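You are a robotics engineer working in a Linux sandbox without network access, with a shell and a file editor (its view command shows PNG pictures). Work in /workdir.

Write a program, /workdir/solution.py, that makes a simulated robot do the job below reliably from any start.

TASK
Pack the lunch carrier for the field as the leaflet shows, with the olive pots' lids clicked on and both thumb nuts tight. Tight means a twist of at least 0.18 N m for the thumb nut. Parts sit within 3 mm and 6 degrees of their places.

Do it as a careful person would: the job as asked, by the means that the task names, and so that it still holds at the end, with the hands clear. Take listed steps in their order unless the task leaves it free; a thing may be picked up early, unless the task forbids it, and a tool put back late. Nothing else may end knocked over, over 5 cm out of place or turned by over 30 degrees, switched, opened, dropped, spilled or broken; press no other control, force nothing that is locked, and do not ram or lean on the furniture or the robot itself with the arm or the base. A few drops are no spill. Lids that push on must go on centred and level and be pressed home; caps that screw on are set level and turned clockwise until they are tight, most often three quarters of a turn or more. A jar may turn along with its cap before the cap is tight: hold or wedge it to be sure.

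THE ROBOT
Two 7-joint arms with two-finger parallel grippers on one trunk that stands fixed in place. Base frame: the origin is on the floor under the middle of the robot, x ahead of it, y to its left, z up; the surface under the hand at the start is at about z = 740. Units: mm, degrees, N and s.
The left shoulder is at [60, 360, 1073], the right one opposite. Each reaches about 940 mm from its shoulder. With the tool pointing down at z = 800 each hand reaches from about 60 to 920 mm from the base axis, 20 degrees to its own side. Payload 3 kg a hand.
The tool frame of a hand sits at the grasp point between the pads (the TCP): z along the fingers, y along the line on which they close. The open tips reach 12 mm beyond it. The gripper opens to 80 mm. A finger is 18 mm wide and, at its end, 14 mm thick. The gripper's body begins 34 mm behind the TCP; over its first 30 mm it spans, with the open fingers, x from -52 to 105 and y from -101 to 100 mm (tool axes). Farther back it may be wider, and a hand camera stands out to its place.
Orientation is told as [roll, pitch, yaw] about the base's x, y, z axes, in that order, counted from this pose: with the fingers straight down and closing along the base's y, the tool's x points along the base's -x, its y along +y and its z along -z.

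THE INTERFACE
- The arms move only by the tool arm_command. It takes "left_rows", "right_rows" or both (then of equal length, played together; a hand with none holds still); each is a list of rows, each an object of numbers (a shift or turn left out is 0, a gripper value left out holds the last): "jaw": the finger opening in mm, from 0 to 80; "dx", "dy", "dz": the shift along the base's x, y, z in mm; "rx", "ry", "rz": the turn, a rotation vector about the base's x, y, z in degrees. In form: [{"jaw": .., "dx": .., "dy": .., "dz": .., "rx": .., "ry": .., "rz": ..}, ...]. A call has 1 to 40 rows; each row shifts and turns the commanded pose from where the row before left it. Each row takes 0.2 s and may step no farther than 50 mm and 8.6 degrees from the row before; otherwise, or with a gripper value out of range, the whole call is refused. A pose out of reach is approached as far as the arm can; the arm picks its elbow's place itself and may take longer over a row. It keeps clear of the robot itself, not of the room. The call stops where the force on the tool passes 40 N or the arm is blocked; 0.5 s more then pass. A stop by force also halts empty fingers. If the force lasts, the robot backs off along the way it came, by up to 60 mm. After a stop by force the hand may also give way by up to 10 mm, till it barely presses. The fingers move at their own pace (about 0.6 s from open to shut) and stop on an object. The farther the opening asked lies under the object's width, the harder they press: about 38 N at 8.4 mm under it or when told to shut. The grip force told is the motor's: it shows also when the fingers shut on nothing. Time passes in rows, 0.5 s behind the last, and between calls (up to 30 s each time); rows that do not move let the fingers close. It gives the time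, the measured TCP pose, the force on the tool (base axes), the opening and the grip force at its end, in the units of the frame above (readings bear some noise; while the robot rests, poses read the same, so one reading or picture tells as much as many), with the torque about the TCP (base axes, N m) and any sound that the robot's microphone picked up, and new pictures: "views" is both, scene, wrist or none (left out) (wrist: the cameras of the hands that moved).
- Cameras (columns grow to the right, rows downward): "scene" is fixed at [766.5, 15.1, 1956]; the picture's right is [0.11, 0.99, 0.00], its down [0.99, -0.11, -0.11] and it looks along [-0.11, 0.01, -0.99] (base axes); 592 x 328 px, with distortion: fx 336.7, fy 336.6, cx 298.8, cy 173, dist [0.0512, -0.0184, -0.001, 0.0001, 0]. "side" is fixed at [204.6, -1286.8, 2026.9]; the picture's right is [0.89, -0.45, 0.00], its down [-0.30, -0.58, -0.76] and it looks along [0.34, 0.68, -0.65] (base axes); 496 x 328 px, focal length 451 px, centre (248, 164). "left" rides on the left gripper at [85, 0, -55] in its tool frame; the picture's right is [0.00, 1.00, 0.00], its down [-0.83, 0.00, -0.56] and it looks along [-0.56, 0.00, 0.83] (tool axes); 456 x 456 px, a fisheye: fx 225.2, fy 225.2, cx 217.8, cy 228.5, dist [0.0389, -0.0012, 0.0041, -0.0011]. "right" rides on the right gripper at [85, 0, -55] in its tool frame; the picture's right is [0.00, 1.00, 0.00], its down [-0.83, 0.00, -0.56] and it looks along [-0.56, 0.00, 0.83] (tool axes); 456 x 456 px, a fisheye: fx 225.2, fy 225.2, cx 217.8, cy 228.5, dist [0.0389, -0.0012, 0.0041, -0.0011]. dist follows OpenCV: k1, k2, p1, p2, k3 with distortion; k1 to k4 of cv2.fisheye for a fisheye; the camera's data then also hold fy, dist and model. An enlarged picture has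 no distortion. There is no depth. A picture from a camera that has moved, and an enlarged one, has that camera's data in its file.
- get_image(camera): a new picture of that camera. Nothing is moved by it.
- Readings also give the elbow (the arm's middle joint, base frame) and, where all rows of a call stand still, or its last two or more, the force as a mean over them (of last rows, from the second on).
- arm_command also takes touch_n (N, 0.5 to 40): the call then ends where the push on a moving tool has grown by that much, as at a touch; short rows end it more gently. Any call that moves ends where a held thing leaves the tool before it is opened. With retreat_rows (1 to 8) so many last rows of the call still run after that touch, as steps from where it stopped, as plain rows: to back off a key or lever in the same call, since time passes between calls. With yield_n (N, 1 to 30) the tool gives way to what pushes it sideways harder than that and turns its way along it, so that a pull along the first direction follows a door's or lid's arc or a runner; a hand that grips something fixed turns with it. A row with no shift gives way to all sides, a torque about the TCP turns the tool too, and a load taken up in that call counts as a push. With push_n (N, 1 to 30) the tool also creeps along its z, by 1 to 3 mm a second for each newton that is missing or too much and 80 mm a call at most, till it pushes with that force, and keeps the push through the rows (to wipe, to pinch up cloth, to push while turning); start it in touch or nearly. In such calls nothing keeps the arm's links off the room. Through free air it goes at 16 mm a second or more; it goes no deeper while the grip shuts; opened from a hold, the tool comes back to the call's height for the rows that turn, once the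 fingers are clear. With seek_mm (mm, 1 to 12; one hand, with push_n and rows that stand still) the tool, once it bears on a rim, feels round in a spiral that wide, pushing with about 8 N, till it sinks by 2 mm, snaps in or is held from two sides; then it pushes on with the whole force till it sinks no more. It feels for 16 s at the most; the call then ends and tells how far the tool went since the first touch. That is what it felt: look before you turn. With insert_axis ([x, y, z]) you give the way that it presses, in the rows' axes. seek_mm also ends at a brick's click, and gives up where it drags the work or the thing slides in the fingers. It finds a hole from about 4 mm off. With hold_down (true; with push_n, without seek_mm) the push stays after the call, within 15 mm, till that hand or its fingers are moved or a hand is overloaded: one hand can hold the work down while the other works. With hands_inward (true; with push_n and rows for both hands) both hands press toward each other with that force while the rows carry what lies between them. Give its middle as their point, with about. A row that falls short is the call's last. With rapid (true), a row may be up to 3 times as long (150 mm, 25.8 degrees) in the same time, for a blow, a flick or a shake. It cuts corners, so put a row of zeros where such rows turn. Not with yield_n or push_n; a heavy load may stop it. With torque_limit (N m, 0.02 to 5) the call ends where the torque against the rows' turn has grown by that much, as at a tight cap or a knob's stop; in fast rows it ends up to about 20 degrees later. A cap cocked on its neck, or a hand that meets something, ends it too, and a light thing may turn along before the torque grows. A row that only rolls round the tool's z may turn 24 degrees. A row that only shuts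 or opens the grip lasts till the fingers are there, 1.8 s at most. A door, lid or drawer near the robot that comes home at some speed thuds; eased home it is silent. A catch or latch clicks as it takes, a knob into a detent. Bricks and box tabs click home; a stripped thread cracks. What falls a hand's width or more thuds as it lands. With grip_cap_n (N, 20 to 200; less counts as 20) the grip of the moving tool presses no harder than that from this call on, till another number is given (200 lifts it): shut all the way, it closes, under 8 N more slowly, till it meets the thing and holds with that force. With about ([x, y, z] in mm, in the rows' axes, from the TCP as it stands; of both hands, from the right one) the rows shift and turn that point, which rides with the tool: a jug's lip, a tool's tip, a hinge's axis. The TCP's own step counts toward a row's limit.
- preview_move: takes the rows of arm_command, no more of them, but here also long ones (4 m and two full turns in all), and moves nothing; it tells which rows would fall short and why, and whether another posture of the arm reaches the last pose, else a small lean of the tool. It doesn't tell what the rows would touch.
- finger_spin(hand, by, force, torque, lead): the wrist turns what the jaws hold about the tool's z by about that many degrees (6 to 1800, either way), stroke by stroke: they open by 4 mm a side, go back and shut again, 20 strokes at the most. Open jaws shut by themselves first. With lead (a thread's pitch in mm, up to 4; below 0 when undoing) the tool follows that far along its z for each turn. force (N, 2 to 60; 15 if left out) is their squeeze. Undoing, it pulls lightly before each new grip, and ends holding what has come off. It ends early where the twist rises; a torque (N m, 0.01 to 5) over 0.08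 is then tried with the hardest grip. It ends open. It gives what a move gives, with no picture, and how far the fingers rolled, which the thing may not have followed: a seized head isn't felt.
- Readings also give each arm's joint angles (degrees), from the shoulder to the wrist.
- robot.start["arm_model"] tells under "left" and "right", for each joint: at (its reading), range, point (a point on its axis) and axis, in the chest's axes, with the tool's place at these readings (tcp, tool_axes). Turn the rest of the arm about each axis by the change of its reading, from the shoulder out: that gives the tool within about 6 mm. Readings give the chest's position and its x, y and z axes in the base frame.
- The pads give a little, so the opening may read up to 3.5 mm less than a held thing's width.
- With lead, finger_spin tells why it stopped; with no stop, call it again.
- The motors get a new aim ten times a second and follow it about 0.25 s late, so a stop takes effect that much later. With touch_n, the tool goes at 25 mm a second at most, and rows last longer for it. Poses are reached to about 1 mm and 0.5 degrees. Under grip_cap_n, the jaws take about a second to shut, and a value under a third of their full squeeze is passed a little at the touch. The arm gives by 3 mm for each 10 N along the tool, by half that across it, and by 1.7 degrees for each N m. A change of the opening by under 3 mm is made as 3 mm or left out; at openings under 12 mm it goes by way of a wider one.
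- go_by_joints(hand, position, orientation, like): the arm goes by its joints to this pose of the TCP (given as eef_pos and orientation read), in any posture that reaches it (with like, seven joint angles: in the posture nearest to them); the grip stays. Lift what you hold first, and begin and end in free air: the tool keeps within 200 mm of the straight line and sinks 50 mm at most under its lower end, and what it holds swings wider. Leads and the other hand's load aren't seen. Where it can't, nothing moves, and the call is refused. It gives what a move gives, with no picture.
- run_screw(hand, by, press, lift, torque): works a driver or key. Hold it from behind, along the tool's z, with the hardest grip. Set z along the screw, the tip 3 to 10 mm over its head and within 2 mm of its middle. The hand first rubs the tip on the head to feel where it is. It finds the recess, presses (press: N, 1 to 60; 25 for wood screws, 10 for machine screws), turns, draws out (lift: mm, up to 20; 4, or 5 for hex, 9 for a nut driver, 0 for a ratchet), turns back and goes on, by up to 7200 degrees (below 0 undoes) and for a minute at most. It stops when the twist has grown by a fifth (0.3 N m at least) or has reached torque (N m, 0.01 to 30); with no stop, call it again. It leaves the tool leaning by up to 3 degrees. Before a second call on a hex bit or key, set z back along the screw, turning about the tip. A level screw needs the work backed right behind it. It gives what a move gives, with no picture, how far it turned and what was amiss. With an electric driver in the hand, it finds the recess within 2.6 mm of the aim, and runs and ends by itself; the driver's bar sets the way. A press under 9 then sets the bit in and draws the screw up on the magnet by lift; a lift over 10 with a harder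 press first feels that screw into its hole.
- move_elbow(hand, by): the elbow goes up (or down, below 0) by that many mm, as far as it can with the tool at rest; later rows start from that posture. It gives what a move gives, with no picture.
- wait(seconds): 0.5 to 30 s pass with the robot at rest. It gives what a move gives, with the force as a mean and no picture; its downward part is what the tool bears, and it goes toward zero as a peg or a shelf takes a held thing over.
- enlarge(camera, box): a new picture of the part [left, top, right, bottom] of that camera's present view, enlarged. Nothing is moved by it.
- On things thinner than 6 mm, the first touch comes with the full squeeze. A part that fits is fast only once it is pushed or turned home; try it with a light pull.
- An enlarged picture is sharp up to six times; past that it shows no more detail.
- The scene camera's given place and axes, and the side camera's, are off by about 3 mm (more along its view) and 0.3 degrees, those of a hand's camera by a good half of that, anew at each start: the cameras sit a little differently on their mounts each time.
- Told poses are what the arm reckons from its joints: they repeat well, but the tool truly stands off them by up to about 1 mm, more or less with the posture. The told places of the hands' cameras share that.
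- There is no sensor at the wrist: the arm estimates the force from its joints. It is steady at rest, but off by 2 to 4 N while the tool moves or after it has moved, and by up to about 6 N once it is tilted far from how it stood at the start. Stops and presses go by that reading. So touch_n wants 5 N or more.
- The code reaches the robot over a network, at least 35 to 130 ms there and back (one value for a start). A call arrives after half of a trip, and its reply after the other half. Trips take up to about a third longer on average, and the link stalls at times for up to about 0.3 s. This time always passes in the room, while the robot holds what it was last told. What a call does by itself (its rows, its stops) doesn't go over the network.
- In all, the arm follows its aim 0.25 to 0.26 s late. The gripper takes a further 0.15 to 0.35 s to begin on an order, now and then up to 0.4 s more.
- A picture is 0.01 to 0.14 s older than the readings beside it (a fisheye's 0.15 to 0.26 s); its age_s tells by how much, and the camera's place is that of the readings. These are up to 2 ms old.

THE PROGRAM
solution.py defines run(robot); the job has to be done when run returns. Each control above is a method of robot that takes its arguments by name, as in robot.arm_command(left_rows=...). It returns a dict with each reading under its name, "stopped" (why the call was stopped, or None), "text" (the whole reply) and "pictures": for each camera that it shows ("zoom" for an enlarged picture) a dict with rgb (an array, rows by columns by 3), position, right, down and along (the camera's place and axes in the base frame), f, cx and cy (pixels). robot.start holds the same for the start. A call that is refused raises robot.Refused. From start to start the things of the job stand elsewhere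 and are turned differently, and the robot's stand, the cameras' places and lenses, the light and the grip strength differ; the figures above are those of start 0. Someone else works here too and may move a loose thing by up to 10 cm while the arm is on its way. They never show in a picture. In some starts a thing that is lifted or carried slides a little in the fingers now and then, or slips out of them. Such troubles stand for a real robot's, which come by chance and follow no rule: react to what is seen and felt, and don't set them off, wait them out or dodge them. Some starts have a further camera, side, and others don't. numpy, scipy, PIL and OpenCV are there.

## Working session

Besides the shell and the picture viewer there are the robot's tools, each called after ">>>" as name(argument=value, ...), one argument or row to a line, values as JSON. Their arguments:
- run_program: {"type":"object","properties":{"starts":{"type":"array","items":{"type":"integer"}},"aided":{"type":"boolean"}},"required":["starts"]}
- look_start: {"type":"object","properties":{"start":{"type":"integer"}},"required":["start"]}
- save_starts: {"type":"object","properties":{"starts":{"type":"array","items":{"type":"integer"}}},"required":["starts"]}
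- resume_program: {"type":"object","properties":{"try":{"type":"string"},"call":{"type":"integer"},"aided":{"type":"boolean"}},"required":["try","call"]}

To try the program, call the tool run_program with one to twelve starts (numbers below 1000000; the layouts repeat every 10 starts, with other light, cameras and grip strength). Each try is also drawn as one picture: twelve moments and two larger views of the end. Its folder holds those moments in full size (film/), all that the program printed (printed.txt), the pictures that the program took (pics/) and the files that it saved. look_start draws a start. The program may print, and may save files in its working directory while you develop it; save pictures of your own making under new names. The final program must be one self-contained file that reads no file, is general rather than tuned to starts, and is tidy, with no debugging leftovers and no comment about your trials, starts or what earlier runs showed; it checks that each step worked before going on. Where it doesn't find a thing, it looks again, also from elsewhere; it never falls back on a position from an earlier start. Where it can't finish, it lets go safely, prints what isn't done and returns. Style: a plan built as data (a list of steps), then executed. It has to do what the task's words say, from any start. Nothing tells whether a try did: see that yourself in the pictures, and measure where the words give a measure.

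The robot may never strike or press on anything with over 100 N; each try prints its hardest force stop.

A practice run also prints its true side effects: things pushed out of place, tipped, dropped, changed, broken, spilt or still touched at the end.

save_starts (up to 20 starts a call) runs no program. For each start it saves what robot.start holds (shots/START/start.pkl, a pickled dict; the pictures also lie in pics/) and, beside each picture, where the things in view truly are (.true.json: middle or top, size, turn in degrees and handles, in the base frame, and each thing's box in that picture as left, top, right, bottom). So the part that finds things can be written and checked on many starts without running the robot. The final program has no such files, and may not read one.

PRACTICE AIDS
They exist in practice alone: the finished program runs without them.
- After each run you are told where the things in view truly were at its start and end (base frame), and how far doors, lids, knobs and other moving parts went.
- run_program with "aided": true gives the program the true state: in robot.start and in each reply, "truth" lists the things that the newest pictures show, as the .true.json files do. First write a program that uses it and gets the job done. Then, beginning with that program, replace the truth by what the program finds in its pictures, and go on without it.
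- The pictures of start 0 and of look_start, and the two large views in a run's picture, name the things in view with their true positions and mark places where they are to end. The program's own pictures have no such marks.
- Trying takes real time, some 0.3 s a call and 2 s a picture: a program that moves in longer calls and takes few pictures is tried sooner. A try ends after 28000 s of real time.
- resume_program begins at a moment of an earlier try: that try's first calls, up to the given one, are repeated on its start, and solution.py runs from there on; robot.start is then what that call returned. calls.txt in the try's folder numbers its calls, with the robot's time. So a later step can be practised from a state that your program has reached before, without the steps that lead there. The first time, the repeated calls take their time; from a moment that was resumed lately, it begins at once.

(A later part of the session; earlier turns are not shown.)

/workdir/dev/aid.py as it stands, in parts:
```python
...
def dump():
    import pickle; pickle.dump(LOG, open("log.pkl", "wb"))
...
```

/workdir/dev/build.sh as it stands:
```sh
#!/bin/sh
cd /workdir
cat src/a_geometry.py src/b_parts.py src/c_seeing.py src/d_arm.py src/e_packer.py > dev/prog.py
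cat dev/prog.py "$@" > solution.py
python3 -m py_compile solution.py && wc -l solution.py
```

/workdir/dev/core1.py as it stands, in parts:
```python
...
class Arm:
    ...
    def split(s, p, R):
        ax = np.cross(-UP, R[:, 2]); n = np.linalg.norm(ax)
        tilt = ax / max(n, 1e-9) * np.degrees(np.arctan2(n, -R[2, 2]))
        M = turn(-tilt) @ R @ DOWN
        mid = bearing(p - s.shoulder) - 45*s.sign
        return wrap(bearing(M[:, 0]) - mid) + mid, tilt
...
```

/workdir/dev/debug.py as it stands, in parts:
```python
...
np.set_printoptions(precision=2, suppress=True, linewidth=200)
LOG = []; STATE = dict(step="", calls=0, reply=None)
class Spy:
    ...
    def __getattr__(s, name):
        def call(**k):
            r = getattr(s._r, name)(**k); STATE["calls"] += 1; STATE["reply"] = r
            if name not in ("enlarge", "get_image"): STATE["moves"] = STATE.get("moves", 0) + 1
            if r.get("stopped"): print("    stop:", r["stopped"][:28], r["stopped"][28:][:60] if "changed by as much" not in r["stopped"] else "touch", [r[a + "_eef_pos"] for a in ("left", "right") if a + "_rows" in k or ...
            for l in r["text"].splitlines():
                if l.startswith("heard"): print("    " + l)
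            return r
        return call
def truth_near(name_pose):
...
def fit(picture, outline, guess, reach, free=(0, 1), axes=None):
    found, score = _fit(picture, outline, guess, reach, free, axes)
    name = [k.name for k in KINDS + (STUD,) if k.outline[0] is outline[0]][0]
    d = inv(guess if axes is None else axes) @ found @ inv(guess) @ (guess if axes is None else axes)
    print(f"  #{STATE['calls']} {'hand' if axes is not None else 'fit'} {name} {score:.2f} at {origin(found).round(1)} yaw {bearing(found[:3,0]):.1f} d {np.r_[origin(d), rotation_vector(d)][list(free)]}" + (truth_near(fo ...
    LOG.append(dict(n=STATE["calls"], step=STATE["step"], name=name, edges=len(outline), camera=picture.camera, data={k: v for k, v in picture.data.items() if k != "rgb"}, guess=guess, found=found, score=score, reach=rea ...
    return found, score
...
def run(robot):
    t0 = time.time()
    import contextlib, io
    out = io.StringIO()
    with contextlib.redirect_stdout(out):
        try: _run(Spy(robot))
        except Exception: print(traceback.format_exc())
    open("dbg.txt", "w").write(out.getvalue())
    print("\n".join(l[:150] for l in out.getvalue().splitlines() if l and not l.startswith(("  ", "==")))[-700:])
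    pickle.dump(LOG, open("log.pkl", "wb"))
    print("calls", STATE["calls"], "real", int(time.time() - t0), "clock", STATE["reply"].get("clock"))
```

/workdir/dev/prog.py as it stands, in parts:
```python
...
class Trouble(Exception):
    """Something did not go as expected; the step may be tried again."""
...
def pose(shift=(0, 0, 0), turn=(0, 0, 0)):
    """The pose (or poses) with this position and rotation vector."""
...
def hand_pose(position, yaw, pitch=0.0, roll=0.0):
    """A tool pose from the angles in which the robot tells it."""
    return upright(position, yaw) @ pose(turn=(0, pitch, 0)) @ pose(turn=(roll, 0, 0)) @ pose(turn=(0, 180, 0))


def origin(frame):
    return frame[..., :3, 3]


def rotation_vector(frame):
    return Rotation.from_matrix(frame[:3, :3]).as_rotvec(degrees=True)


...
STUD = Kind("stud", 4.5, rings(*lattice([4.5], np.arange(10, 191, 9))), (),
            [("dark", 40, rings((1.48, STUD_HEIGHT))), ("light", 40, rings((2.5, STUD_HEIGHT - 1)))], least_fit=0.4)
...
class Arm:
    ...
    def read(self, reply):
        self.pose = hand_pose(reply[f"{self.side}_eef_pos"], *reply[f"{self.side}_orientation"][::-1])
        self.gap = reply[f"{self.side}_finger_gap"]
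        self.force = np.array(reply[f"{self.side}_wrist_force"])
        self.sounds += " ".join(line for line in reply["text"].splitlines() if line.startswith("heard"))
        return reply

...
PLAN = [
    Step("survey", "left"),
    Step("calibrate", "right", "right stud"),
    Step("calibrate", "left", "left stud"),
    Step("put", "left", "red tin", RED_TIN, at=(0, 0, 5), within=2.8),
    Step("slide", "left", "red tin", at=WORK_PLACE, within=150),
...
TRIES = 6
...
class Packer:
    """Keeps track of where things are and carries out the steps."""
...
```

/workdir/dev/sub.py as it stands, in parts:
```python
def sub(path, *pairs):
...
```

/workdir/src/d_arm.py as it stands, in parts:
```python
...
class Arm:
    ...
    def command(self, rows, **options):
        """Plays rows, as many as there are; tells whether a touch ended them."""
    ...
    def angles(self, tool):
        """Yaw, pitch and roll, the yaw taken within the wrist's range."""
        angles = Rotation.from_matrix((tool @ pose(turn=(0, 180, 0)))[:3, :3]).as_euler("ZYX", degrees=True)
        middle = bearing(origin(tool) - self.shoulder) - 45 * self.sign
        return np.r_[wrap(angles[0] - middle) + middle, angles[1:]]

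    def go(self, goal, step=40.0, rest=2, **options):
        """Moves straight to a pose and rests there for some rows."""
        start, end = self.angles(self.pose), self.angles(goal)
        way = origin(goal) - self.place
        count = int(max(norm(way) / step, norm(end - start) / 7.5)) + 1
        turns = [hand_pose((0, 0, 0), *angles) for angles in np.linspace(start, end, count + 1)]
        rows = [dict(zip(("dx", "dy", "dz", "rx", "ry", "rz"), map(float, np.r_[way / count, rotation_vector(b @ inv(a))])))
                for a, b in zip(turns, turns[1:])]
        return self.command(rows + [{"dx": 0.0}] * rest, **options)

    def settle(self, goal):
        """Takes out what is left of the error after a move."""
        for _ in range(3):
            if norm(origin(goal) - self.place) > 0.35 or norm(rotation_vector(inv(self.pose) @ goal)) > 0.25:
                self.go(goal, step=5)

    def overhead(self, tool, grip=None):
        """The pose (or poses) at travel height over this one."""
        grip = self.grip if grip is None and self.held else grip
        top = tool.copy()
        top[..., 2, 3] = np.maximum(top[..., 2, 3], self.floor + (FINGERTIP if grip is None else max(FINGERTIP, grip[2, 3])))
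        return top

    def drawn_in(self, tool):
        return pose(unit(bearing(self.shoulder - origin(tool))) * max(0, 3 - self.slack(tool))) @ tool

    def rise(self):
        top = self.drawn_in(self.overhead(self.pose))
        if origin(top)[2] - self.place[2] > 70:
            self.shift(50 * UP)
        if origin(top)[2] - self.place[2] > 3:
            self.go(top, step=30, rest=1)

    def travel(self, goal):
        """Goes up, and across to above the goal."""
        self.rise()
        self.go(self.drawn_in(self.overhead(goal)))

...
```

```bash
cd /workdir; ls runs/020_start10/pics | grep png | tr '\n' ' '; cat runs/020_start10/calls.txt | head -50 | cut -c1-160; cat dev/mont.py; cat dev/data.py
```

```text
000_left.png 000_right.png 000_scene.png 000_side.png 005_right.png 007_right.png 011_left.png 014_left.png 018_right.png 019_zoom.png 021_zoom.png 023_right.png 026_zoom.png 028_right.png 031_zoom.png 035_zoom.png 037_zoom.png 041_zoom.png 043_zoom.png 045_zoom.png 047_zoom.png 050_zoom.png 052_zoom.png 054_zoom.png 057_zoom.png 059_zoom.png 061_zoom.png 065_zoom.png 067_zoom.png 069_zoom.png 071_zoom.png 074_zoom.png 076_zoom.png 078_zoom.png 080_zoom.png 085_right.png 087_zoom.png 090_right.png 092_zoom.png 094_right.png 097_zoom.png 099_right.png 101_zoom.png 104_right.png 106_zoom.png 110_zoom.png 112_zoom.png 115_zoom.png 118_zoom.png 120_zoom.png 122_zoom.png 124_zoom.png 126_zoom.png 128_zoom.png 1 2.4 s arm_command
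2 4.5 s arm_command
3 6.9 s arm_command
4 7.1 s get_image
5 10.9 s arm_command
6 11.1 s get_image
7 15.3 s arm_command
8 17.7 s arm_command
9 17.9 s get_image
10 21.7 s arm_command
11 21.9 s get_image
12 26.1 s arm_command
13 33.3 s arm_command
14 33.5 s get_image
15 34.5 s enlarge
16 36.2 s arm_command
17 36.4 s enlarge
18 38.2 s arm_command
19 38.4 s get_image
20 40.3 s arm_command
21 40.4 s enlarge
22 42.3 s arm_command
23 42.5 s get_image
24 44.4 s arm_command
25 44.5 s enlarge
26 53.2 s arm_command
27 54.6 s arm_command
28 54.8 s enlarge
29 57.1 s arm_command
30 57.2 s enlarge
31 58.6 s arm_command
32 59.8 s arm_command
33 60.0 s enlarge
34 60.9 s arm_command
35 61.0 s enlarge
36 61.9 s arm_command
37 62.1 s enlarge
38 63.4 s arm_command
39 63.6 s enlarge
40 64.5 s arm_command
41 64.6 s enlarge
42 65.6 s arm_command
43 65.7 s enlarge
44 66.6 s arm_command
45 66.7 s enlarge
46 69.1 s arm_command
47 69.2 s enlarge
48 70.7 s arm_command
49 70.9 s enlarge
50 73.2 s arm_command
import sys, cv2, numpy as np, glob
def mont(files, out, cols=3, scale=1.0, rot=False):
    ims=[]
    for f in files:
        a=cv2.imread(f)
        if rot: a=cv2.rotate(a,cv2.ROTATE_180)
        if scale!=1: a=cv2.resize(a,None,fx=scale,fy=scale,interpolation=cv2.INTER_CUBIC if scale>1 else cv2.INTER_AREA)
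        cv2.putText(a,f.split('/')[-1][:-4],(3,14),0,0.45,(0,255,255),1)
        ims.append(a)
    h=max(a.shape[0] for a in ims); w=max(a.shape[1] for a in ims)
    n=len(ims); rows=(n+cols-1)//cols
    M=np.zeros((rows*h,cols*w,3),np.uint8)
    for i,a in enumerate(ims): M[i//cols*h:i//cols*h+a.shape[0], i%cols*w:i%cols*w+a.shape[1]]=a
    cv2.imwrite(out,M)
if __name__=="__main__":
    out,cols,scale,rot=sys.argv[1],int(sys.argv[2]),float(sys.argv[3]),int(sys.argv[4])
    mont(sys.argv[5:],out,cols,scale,rot)
import pickle, numpy as np, cv2
def log(run): return pickle.load(open(f'/workdir/runs/{run}/log.pkl','rb'))
def save(path,im): cv2.imwrite('/workdir/tmp/'+path,np.ascontiguousarray(im[...,::-1]))
def tile(ims,cols,scale=1):
    ims=[cv2.resize(np.ascontiguousarray(a),None,fx=scale,fy=scale,interpolation=cv2.INTER_AREA) if scale!=1 else a for a in ims]
    h=max(a.shape[0] for a in ims); w=max(a.shape[1] for a in ims)
    M=np.zeros(((len(ims)+cols-1)//cols*h,cols*w,3),np.uint8)
    for i,a in enumerate(ims): M[i//cols*h:i//cols*h+a.shape[0], i%cols*w:i%cols*w+a.shape[1]]=a if a.ndim==3 else a[...,None]
    return M
```

```bash
cd /workdir; P=runs/020_start10/pics; python3 dev/mont.py tmp/m.png 4 0.6 0 $P/021_zoom.png $P/026_zoom.png $P/031_zoom.png $P/035_zoom.png $P/037_zoom.png $P/041_zoom.png $P/043_zoom.png $P/045_zoom.png $P/047_zoom.png $P/050_zoom.png $P/052_zoom.png $P/054_zoom.png; cat $P/021_zoom.json
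```

```text
{"position": [805.9, -61.0, 1029.0], "right": [0.574, -0.8189, 0.001], "down": [-0.6778, -0.4745, 0.5617], "along": [-0.4595, -0.323, -0.8274], "f": 883.7, "cx": 221.9, "cy": 861.0, "age_s": 0.253}
```

View /workdir/tmp/m.png

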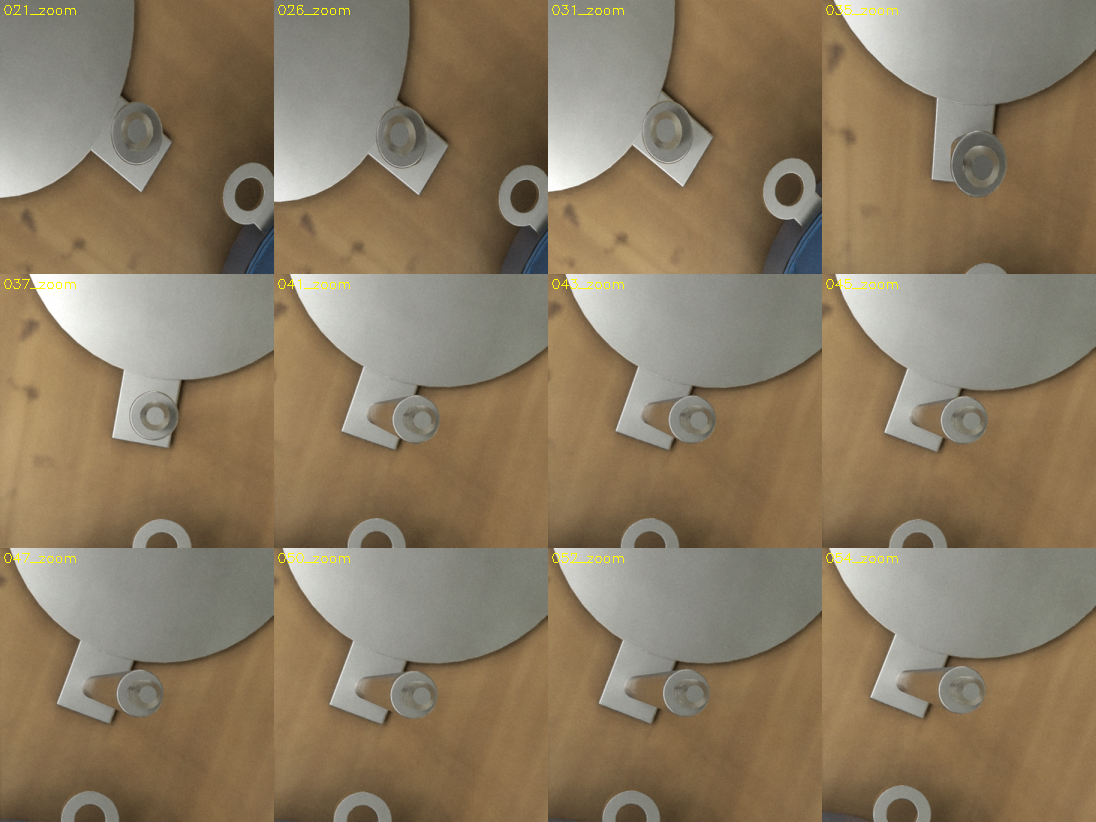

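```bash
cd /workdir; P=runs/020_start10/pics; for n in 021 026 031 035 037 041 043 045 047 050 052 054 057 059; do cat $P/${n}_zoom.json; echo; done; ls runs/020_start10; head -c 1500 runs/020_start10/calls.txt | tail -c 300
```

```text
{"position": [805.9, -61.0, 1029.0], "right": [0.574, -0.8189, 0.001], "down": [-0.6778, -0.4745, 0.5617], "along": [-0.4595, -0.323, -0.8274], "f": 883.7, "cx": 221.9, "cy": 861.0, "age_s": 0.253}
{"position": [807.9, -63.7, 1029.7], "right": [0.5681, -0.823, 0.0001], "down": [-0.6808, -0.4699, 0.5621], "along": [-0.4625, -0.3193, -0.8271], "f": 878.9, "cx": 239.3, "cy": 863.7, "age_s": 0.238}
{"position": [808.3, -62.7, 1028.3], "right": [0.5749, -0.8183, 0.0047], "down": [-0.6748, -0.4707, 0.5685], "along": [-0.4629, -0.33, -0.8226], "f": 876.1, "cx": 226.8, "cy": 853.1, "age_s": 0.247}
{"position": [805.2, -56.7, 1021.0], "right": [0.9964, 0.0848, -0.0078], "down": [0.0744, -0.8219, 0.5647], "along": [0.0414, -0.5632, -0.8253], "f": 940.7, "cx": 206.0, "cy": 872.4, "age_s": 0.252}
{"position": [806.9, -58.2, 1059.4], "right": [0.9852, 0.1713, -0.0012], "down": [0.1709, -0.9824, 0.0757], "along": [0.0118, -0.0749, -0.9972], "f": 1314.9, "cx": 232.5, "cy": 327.7, "age_s": 0.232}
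{"position": [796.6, -60.5, 1062.1], "right": [0.9466, 0.3225, 0.0015], "down": [0.3212, -0.943, 0.0872], "along": [0.0296, -0.0821, -0.9962], "f": 1308.5, "cx": 123.3, "cy": 334.5, "age_s": 0.256}
{"position": [795.8, -60.7, 1062.1], "right": [0.9439, 0.3301, 0.0028], "down": [0.3286, -0.9405, 0.0874], "along": [0.0316, -0.0815, -0.9962], "f": 1308.5, "cx": 123.3, "cy": 334.5, "age_s": 0.238}
{"position": [794.9, -62.0, 1062.1], "right": [0.9412, 0.3379, 0.0041], "down": [0.3363, -0.9376, 0.0877], "along": [0.0334, -0.0811, -0.9962], "f": 1304.4, "cx": 111.2, "cy": 340.3, "age_s": 0.233}
{"position": [793.5, -62.0, 1062.0], "right": [0.9385, 0.3455, 0.0048], "down": [0.3437, -0.935, 0.0872], "along": [0.0346, -0.0801, -0.9962], "f": 1304.4, "cx": 98.8, "cy": 334.1, "age_s": 0.252}
{"position": [793.1, -62.0, 1061.7], "right": [0.9381, 0.3462, 0.0027], "down": [0.3446, -0.9347, 0.0875], "along": [0.0328, -0.0812, -0.9962], "f": 1304.4, "cx": 93.0, "cy": 334.1, "age_s": 0.257}
{"position": [792.2, -62.8, 1062.7], "right": [0.9352, 0.3542, 0.0038], "down": [0.3526, -0.9317, 0.0877], "along": [0.0345, -0.0807, -0.9962], "f": 1300.2, "cx": 81.1, "cy": 334.2, "age_s": 0.246}
{"position": [790.6, -61.8, 1061.7], "right": [0.931, 0.365, 0.0059], "down": [0.3628, -0.9272, 0.0929], "along": [0.0393, -0.0844, -0.9957], "f": 1300.2, "cx": 75.3, "cy": 328.0, "age_s": 0.241}
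{"position": [805.8, -58.7, 1029.2], "right": [0.996, 0.089, -0.0022], "down": [0.0746, -0.822, 0.5646], "along": [0.0485, -0.5624, -0.8253], "f": 875.2, "cx": 221.9, "cy": 852.7, "age_s": 0.238}
{"position": [809.8, -60.0, 1019.8], "right": [0.9968, 0.0803, -0.002], "down": [0.0674, -0.8227, 0.5645], "along": [0.0436, -0.5628, -0.8254], "f": 920.6, "cx": 226.8, "cy": 887.6, "age_s": 0.253}
calls.txt
dbg.txt
film
film.png
log.pkl
pics
printed.txt
solution.py
.3 s enlarge
61 80.2 s arm_command
62 80.4 s enlarge
63 81.3 s arm_command
64 81.5 s enlarge
65 82.6 s arm_command
66 82.7 s enlarge
67 85.1 s arm_command
68 85.2 s enlarge
69 94.1 s arm_command
70 95.6 s arm_command
71 95.7 s get_image
72 97.7 s arm_command
73 97.8 s enlarge
74 99.7 s arm_command
7
```

```bash
cd /workdir; cat tmp/v.py | head -80; cat tmp/p.py | head -60
```

```text
import sys,time; sys.path.insert(0,'/workdir/dev')
from data import *; from vis import *
from collections import defaultdict
np.set_printoptions(precision=2, suppress=True, linewidth=200)
K={"frame":FRAME,"red":RED_TIN,"blue":BLUE_TIN,"cream":CREAM_TIN,"pepper":PEPPER,"pot":POT,"pot lid":POT_LID,"bread":BREAD,"cover":COVER,"handle":HANDLE,"nut":NUT}
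NAMES = {"carrier frame":"frame","red lunch tin":"red","blue lunch tin":"blue","cream lunch tin":"cream","stuffed pepper":"pepper","olive pot":"pot","olive pot lid":"pot lid","sesame bread ring":"bread","carrier lid":"cover","carrier handle":"handle","thumb nut":"nut"}
rng=np.random.default_rng(0); res=defaultdict(list); t0=time.time(); fal=defaultdict(list)
for n in range(10):
    for e in log(f'018_start{n}'):
        if e['tag'] not in('stud','look'): continue
        k=e.get('kind','stud'); P=Picture(e['pic'],camera_pose(e['pic'])); yawed=k in('red','blue','cream','handle'); O=K[k].outline if k in K else STUD_OUTLINE
        out=[]
        for _ in range(3):
            a=e.get('yaw',0)+(rng.uniform(-4,4) if yawed else 0)
            T,s=fit(P,O,upright(e['p']+np.r_[rng.uniform(-5,5,2),0],a),12,(0,1,5) if yawed else (0,1))
            out.append([*(origin(T)-e['p'])[:2],wrap(bearing(T[:3,0])-e.get('yaw',0),180),s])
        fal[k].append(fit(P,O,upright(e['p']+(22 if k=='stud' else 30)*unit(36*n),a),8,(0,1,5) if yawed else (0,1))[1])
        out=np.array(out); res[k].append(np.r_[out.mean(0),np.ptp(out[:,:3],axis=0).max()])
print(time.time()-t0)
for k,v in res.items():
    v=np.array(v); print(f'{k:8s} err {np.hypot(v[:,0],v[:,1]).max():.1f} yaw {abs(v[:,2]).max():.1f} score {v[:,3].min():.2f}-{v[:,3].max():.2f} false {max(fal[k]):.2f} spread {np.sort(v[:,4])[-2:]}')
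good=defaultdict(list); bad=defaultdict(list); t0=time.time()
for n in range(10):
    for e in log(f'018_start{n}'):
        if e['tag']!='survey': continue
        P=Picture(e['pic'],camera_pose(e['pic'])); C=np.r_[P.eye[:2],740]+[80,0,0]; wood=np.median(P.tones(level_grid(C,130,4)),axis=(1,2))
        T=[(NAMES.get(o['name']),np.r_[o['centre'][:2],740],o['yaw']) for o in e['things']]
        for k in K:
            kk=K[k]; object.__setattr__(kk,'marks',(kk.marks[0],0.2,kk.marks[2]))
            F=sorted(spot(P,wood,kk,C,280),key=lambda f:-f[0])
            for k2,p,yaw in T:
                if k2!=k or abs(p[1]-C[1])>135: continue
                m=[f for f in F if apart(f[1].place,p)<15]
                good[k].append((m[0][0],apart(m[0][1].place,p),abs(wrap(bearing(m[0][1].pose[:3,0])-yaw,180))) if m else (0,99,0))
            for f in F:
                if not any(k2==k and apart(f[1].place,p)<25 for k2,p,_ in T):
                    near=min(T,key=lambda t:apart(f[1].place,t[1])); bad[k].append((round(float(f[0]),2),n,near[0],int(apart(f[1].place,near[1]))))
print(time.time()-t0)
for k in K:
    g=np.array(good[k]); b=sorted(bad[k])[::-1]; b=[x for x in b if k!='nut' or x[0]<0.85]
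    print(f'{k:8s} n={len(g)} score {np.sort(g[:,0])[:3]} med {np.median(g[:,0]):.2f} err {g[:,1].max():.1f} yaw {g[:,2].max():.0f} bad', b[:3])
import sys,time; sys.path.insert(0,'/workdir/dev')
from prog import *; import pickle
np.set_printoptions(precision=1, suppress=True, linewidth=200)
class R: start=pickle.load(open('/workdir/shots/0/start.pkl','rb'))
def trial(x,y,names,yaw=-90):
    P=Packer(R); C=upright((x,y,740),yaw)
    P.packed={"frame":Thing(FRAME,C),"left stud":Thing(STUD,C@pose((-79,0,0))),"right stud":Thing(STUD,C@pose((79,0,0)))}; P.first_seen=[Thing(BLUE_TIN,upright((815,-180,740)))]
    out=[]
    for s in PLAN:
        if s.action=='put':
            seat=P.packed[s.on].pose@pose(s.at); arm=P.arms[s.hand]
            if s.kind in names:
                gap=max(s.kind.jaws[2:])-2
                try:
                    g,t=P.choose_grip(arm,s.kind,s.kind.grips,[(seat,gap)])
                    out.append('%4.1f/%3d'%(arm.clearance(t@g,gap,P.obstacles(None)),max(arm.angles(t@g)[1:],key=abs).round()))
                except Trouble: out.append('   none ')
            P.packed[s.name]=Thing(s.kind,seat)
            for h in P.arms.values(): h.floor=max(h.floor,origin(seat)[2]+s.kind.height+16)
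    return ' '.join(out)
t0=time.time()
for x,y in ((760,5),(770,-5),(770,5),(770,15),(780,5),(780,15),(790,10)):
    print(x,y,trial(x,y,(PEPPER,POT,POT_LID,BREAD,COVER,HANDLE,NUT)),flush=True)
print(time.time()-t0)
```

```bash
cd /workdir; python3 - <<'E'
s=open('dev/debug.py').read()
s=s.replace('''            if name not in ("enlarge", "get_image"): STATE["moves"] = STATE.get("moves", 0) + 1
''','''            if name not in ("enlarge", "get_image"):
                STATE["moves"] = STATE.get("moves", 0) + 1
                TEXTS.append(f"#{STATE['calls']} {name} " + str({a: (b if not a.endswith('rows') else (len(b), {q: round(sum(x.get(q, 0) for x in b), 1) for q in ('dx', 'dy', 'dz', 'rx', 'ry', 'rz')}, b[-1].get('jaw'))) for a, b in k.items()}) + "\\n" + "\\n".join("    " + l for l in r["text"].splitlines() if not l.startswith("truth")))
''')
s=s.replace('LOG = [];','LOG = []; TEXTS = [];')
s=s.replace('''    pickle.dump(LOG''','''    open("texts.txt", "w").write("\\n".join(TEXTS))
    pickle.dump(LOG''')
open('dev/debug.py','w').write(s)
E
cat > tmp/short.py <<'E'
PLAN[:] = PLAN[:2]; TRIES = 1
E
dev/build.sh dev/debug.py tmp/short.py
```

```text
1128 solution.py
```

>>> run_program(
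  starts=[10],
)

```text
start 10: the program ran to its end; ended at 62 s after 38 calls; force stops 0; side effects: none; picture: runs/021_start10/film.png
truly, at the start (base frame, mm): carrier frame middle [810.0, 20.0, 835.0], turned -90.0 degrees; red lunch tin middle [911.0, 245.0, 767.0], turned -75.0 degrees; stuffed pepper middle [596.0, 341.0, 759.0], turned -81.0 degrees; stuffed pepper middle [594.0, 273.0, 759.0], turned -66.0 degrees; stuffed pepper middle [615.0, 200.0, 759.0], turned -50.0 degrees; stuffed pepper middle [697.0, 73.0, 759.0], turned -11.0 degrees; blue lunch tin middle [819.0, -183.0, 767.0], turned -94.0 degrees; olive pot middle [623.0, -159.0, 754.0], turned -91.0 degrees; olive pot middle [705.0, -142.0, 754.0], turned -98.0 degrees; cream lunch tin middle [784.0, 453.0, 767.0], turned 1.0 degrees; sesame bread ring middle [639.0, -29.0, 752.0], turned -78.0 degrees; carrier lid middle [821.0, -373.0, 751.0], turned -99.0 degrees; carrier handle middle [741.0, 219.0, 761.0], turned -64.0 degrees; olive pot lid middle [605.0, -294.0, 745.0], turned -93.0 degrees; olive pot lid middle [688.0, -289.0, 745.0], turned -112.0 degrees; thumb nut middle [607.0, -391.0, 746.0], turned -78.0 degrees
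truly, at the end (base frame, mm): carrier frame middle [810.0, 20.0, 835.0], turned -90.0 degrees; red lunch tin middle [911.0, 245.0, 767.0], turned -75.0 degrees; stuffed pepper middle [596.0, 341.0, 759.0], turned -81.0 degrees; stuffed pepper middle [594.0, 273.0, 759.0], turned -66.0 degrees; stuffed pepper middle [615.0, 200.0, 759.0], turned -50.0 degrees; stuffed pepper middle [697.0, 73.0, 759.0], turned -11.0 degrees; blue lunch tin middle [819.0, -183.0, 767.0], turned -94.0 degrees; olive pot middle [623.0, -159.0, 754.0], turned -91.0 degrees; olive pot middle [705.0, -142.0, 754.0], turned -98.0 degrees; cream lunch tin middle [784.0, 453.0, 767.0], turned 1.0 degrees; sesame bread ring middle [639.0, -29.0, 752.0], turned -78.0 degrees; carrier lid middle [821.0, -373.0, 751.0], turned -99.0 degrees; carrier handle middle [741.0, 219.0, 761.0], turned -64.0 degrees; olive pot lid middle [605.0, -294.0, 745.0], turned -93.0 degrees; olive pot lid middle [688.0, -289.0, 745.0], turned -112.0 degrees; thumb nut middle [607.0, -391.0, 746.0], turned -78.0 degrees
calibrate right stud: the stud is not to be made out
gave up on: calibrate right stud
Not done: calibrate right stud
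calls 38 real 69 clock 61.9
```

```bash
cd /workdir; sed -n '/^#18 /,$p' runs/021_start10/texts.txt | cut -c1-420 | head -120
```

```text
#18 arm_command {'right_rows': (40, {'dx': 75.5, 'dy': -33.4, 'dz': -8.9, 'rx': 0.0, 'ry': -0.0, 'rz': -292.8}, None)}
    clock: 45.0
    left_eef_pos: [520.2, 420.2, 1049.4]
    left_orientation: [0.1, 0.1, 0.0]
    left_wrist_force: [-0.2, 0.8, 2.8]
    left_ft_torque: [-0.06, -0.1, 0.04]
    left_finger_gap: 80.1
    left_finger_force: 0.0
    left_joint angles: [1.7, -12.9, -8.8, 136.2, -2.5, 56.7, -5.6]
    left_elbow: [68.9, 372.0, 1399.0]
    right_eef_pos: [816.1, -141.1, 966.4]
    right_orientation: [-0.2, 0.0, -77.8]
    right_wrist_force: [-3.2, -0.6, -1.6]
    right_ft_torque: [-0.08, -0.36, 0.03]
    right_finger_gap: 80.1
    right_finger_force: 0.1
    right_joint angles: [29.7, 58.7, -29.4, 47.3, 25.3, 78.9, 85.9]
    right_elbow: [347.1, -243.0, 1176.0]
    right joints allow a turn about the tool's z of: [30.0, -310.0]
    chest position: [0.4, -0.0, 1073.1]
    chest axes: [[1.0, 0.0, -0.0002], [0.0, 1.0, 0.0001], [0.0002, -0.0001, 1.0]]
#19 arm_command {'right_rows': (4, {'dx': 1.9, 'dy': -0.8, 'dz': -0.2, 'rx': -0.0, 'ry': -0.0, 'rz': -7.3}, None)}
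    clock: 46.4
    left_eef_pos: [520.1, 420.2, 1049.4]
    left_orientation: [0.1, 0.1, 0.0]
    left_wrist_force: [-0.3, 0.9, 2.9]
    left_mean force: [-0.29, 0.86, 2.92]
    left_ft_torque: [-0.07, -0.11, 0.04]
    left_finger_gap: 80.1
    left_finger_force: 0.1
    left_joint angles: [1.7, -12.9, -8.8, 136.2, -2.5, 56.7, -5.6]
    left_elbow: [68.9, 372.0, 1399.0]
    right_eef_pos: [817.2, -141.8, 966.0]
    right_orientation: [-0.2, 0.0, -85.0]
    right_wrist_force: [-0.4, -0.1, -0.1]
    right_mean force: [-0.69, -0.11, 0.03]
    right_ft_torque: [-0.11, 0.07, 0.09]
    right_finger_gap: 80.1
    right_finger_force: 0.1
    right_joint angles: [29.6, 59.4, -30.0, 46.3, 26.0, 79.4, 92.9]
    right_elbow: [348.9, -244.0, 1171.9]
    right joints allow a turn about the tool's z of: [30.0, -310.0]
    chest position: [0.2, -0.0, 1073.1]
    chest axes: [[1.0, 0.0, 0.0], [0.0, 1.0, 0.0], [0.0, 0.0, 1.0]]
#21 arm_command {'right_rows': (8, {'dx': 0.4, 'dy': 37.1, 'dz': 4.3, 'rx': 29.8, 'ry': 3.7, 'rz': 4.9}, None)}
    clock: 48.8
    left_eef_pos: [520.1, 420.2, 1049.4]
    left_orientation: [0.1, 0.1, 0.0]
    left_wrist_force: [-0.3, 1.2, 2.3]
    left_mean force: [-0.29, 1.28, 2.32]
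    left_ft_torque: [-0.1, -0.14, 0.01]
    left_finger_gap: 80.1
    left_finger_force: 0.1
    left_joint angles: [1.7, -12.9, -8.8, 136.2, -2.5, 56.7, -5.6]
    left_elbow: [68.9, 372.0, 1399.0]
    right_eef_pos: [818.3, -104.8, 971.4]
    right_orientation: [0.3, 29.9, -79.9]
    right_wrist_force: [0.2, -0.7, -0.6]
    right_mean force: [-0.23, -0.53, -0.45]
    right_ft_torque: [0.09, -0.05, 0.15]
    right_finger_gap: 80.1
    right_finger_force: 0.1
    right_joint angles: [20.2, 59.0, -18.4, 46.2, 46.6, 80.0, 80.3]
    right_elbow: [361.0, -276.8, 1168.9]
    right joints allow a turn about the tool's z of: [40.0, -300.0]
    chest position: [0.2, -0.0, 1073.1]
    chest axes: [[1.0, 0.0, 0.0], [0.0, 1.0, 0.0], [0.0, 0.0, 1.0]]
#23 arm_command {'right_rows': (40, {'dx': -78.5, 'dy': -4.0, 'dz': 103.9, 'rx': 5.8, 'ry': -2.5, 'rz': 295.0}, None)}
    clock: 50.4
    left_eef_pos: [520.1, 420.3, 1049.4]
    left_orientation: [0.1, 0.1, 0.0]
    left_wrist_force: [-0.3, 1.1, 1.4]
    left_ft_torque: [-0.12, -0.11, 0.0]
    left_finger_gap: 80.1
    left_finger_force: 0.0
    left_joint angles: [1.7, -12.9, -8.8, 136.2, -2.5, 56.7, -5.6]
    left_elbow: [68.9, 372.0, 1399.0]
    right_eef_pos: [815.3, -105.3, 973.2]
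    right_orientation: [0.1, 29.2, -72.2]
    right_wrist_force: [0.2, 0.1, -0.2]
    right_ft_torque: [0.05, 0.03, 0.04]
    right_finger_gap: 80.1
    right_finger_force: 0.1
    right_joint angles: [15.7, 68.9, -16.0, 26.6, 43.8, 90.3, 79.8]
    right_elbow: [376.9, -294.1, 1113.0]
    right hand out of reach, approached as far as the arm can: row 2 (row 2: the arm is stretched; short by 3.0 mm and 7.0 degrees)
    right joints allow a turn about the tool's z of: [40.0, -290.0]
    chest position: [0.2, -0.0, 1073.1]
    chest axes: [[1.0, 0.0, 0.0], [0.0, 1.0, 0.0], [0.0, 0.0, 1.0]]
#24 arm_command {'right_rows': (3, {'dx': 0.0, 'dy': 0, 'dz': 0, 'rx': 0, 'ry': 0, 'rz': 0}, None)}
    clock: 51.6
    left_eef_pos: [520.1, 420.3, 1049.4]
    left_orientation: [0.1, 0.1, 0.0]
    left_wrist_force: [-0.3, 1.1, 1.4]
    left_mean force: [-0.31, 1.05, 1.41]
    left_ft_torque: [-0.13, -0.11, 0.0]
    left_finger_gap: 80.1
    left_finger_force: 0.1
    left_joint angles: [1.7, -12.9, -8.8, 136.2, -2.5, 56.7, -5.6]
    left_elbow: [68.9, 372.0, 1399.0]
    right_eef_pos: [815.2, -105.0, 973.3]
    right_orientation: [0.2, 29.3, -72.2]
    right_wrist_force: [0.2, 0.1, -0.2]
    right_mean force: [0.16, 0.08, -0.24]
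    right_ft_torque: [0.06, 0.03, 0.02]
    right_finger_gap: 80.1
    right_finger_force: 0.0
    right_joint angles: [15.7, 68.9, -15.9, 26.6, 43.8, 90.3, 79.8]
    right_elbow: [376.9, -294.1, 1113.0]
    right joints allow a turn about the tool's z of: [40.0, -290.0]
    chest position: [0.2, -0.0, 1073.1]
    chest axes: [[1.0, 0.0, 0.0], [0.0, 1.0, 0.0], [0.0, 0.0, 1.0]]
#26 arm_command {'right_rows': (40, {'dx': -85.8, 'dy': 15.8, 'dz': 132.0, 'rx': 7.7, 'ry': -3.8, 'rz': 272.2}, None)}
    clock: 52.7
    left_eef_pos: [520.1, 420.2, 1049.4]
    left_orientation: [0.1, 0.1, 0.0]
    left_wrist_force: [-0.2, 1.1, 1.4]
    left_ft_torque: [-0.12, -0.11, 0.01]
    left_finger_gap: 80.1
    left_finger_force: 0.0
```

```bash
cd /workdir; cat dev/sub.py; cd dev; python3 - <<'E'
from sub import sub
sub('d_arm.py',
(('    def go(self, goal','    def settle('),'''    def go(self, goal, step=40.0, rest=2, **options):
        """Moves to a pose, as straight as the arm's reach allows, and rests there for some rows."""
        start, end = np.r_[self.place, self.angles(self.pose)], np.r_[origin(goal), self.angles(goal)]
        count = int(norm((end - start) / np.repeat([step, 7.5], 3))) + 1
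        path = [self.pose] + [self.drawn_in(hand_pose(p[:3], *p[3:])) for p in np.linspace(start, end, count + 1)[1:]]
        rows = [dict(zip(("dx", "dy", "dz", "rx", "ry", "rz"), map(float, np.r_[origin(b) - origin(a), rotation_vector(b @ inv(a))])))
                for a, b in zip(path, path[1:])]
        touched = self.command(rows + [{"dx": 0.0}] * rest, **options)
        if not touched and max(self.off(path[-1])) > 6:
            raise Trouble(f"the {self.side} arm doesn't reach {origin(goal).round()}")
        return touched

    def off(self, goal):
        """By how many mm and degrees the tool is off a pose."""
        return norm(origin(goal) - self.place), norm(rotation_vector(inv(self.pose) @ goal))

'''),
('''            if norm(origin(goal) - self.place) > 0.35 or norm(rotation_vector(inv(self.pose) @ goal)) > 0.25:
''','''            if max(np.divide(self.off(goal), (0.35, 0.25))) > 1:
'''),
('self.go(self.drawn_in(self.overhead(goal)))','self.go(self.overhead(goal))'),
('top = self.drawn_in(self.overhead(self.pose))','top = self.overhead(self.pose)'),
)
E
cd ..; python3 - <<'E'
s=open('dev/debug.py').read()
s=s.replace('''            if name not in ("enlarge", "get_image"):
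''','''            if name in ("enlarge", "get_image"): STATE["npic"] = STATE.get("npic", 0) + 1
            else:
''')
s=s.replace('LOG.append(dict(n=STATE["calls"],','LOG.append(dict(n=STATE["calls"], npic=STATE["npic"],')
s=s.replace('''f"  #{STATE['calls']} {'hand\'''','''f"  #{STATE['calls']} p{STATE['npic']} {'hand\'''')
s=s.replace('''                if l.startswith("heard"): print''','''                if l.startswith("heard") or "out of reach" in l: print''')
open('dev/debug.py','w').write(s)
open('dev/data.py','a').write('''
import glob, os
def picfile(run, npic):
    fs=[f for f in sorted(glob.glob(f'/workdir/runs/{run}/pics/*.png'), key=lambda f:int(os.path.basename(f).split('_')[0])) if not os.path.basename(f).startswith('000_')]
    return fs[npic-1]
def picdata(run, e):
    return dict(e['data'], rgb=cv2.imread(picfile(run,e['npic']))[...,::-1].copy())
''')
E
cat > tmp/short.py <<'E'
PLAN[:] = PLAN[:3]; TRIES = 1
object.__setattr__(STUD, "least_fit", 0.0)
def solve_mount(s, p): return pose(), 0.0
def locate(self, arm, name): return self.packed[name].pose
Packer.locate = locate
E
dev/build.sh dev/debug.py tmp/short.py
```

```text
def sub(path, *pairs):
    path='/workdir/src/'+path if '/' not in path else path
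    s=open(path).read()
    for a,b in pairs:
        if isinstance(a,tuple):
            i=s.index(a[0]); j=s.index(a[1],i) if a[1] else len(s); s=s[:i]+b+s[j:]
        else:
            assert s.count(a)==1, (s.count(a), a)
            s=s.replace(a,b)
    open(path,'w').write(s)
1139 solution.py
```

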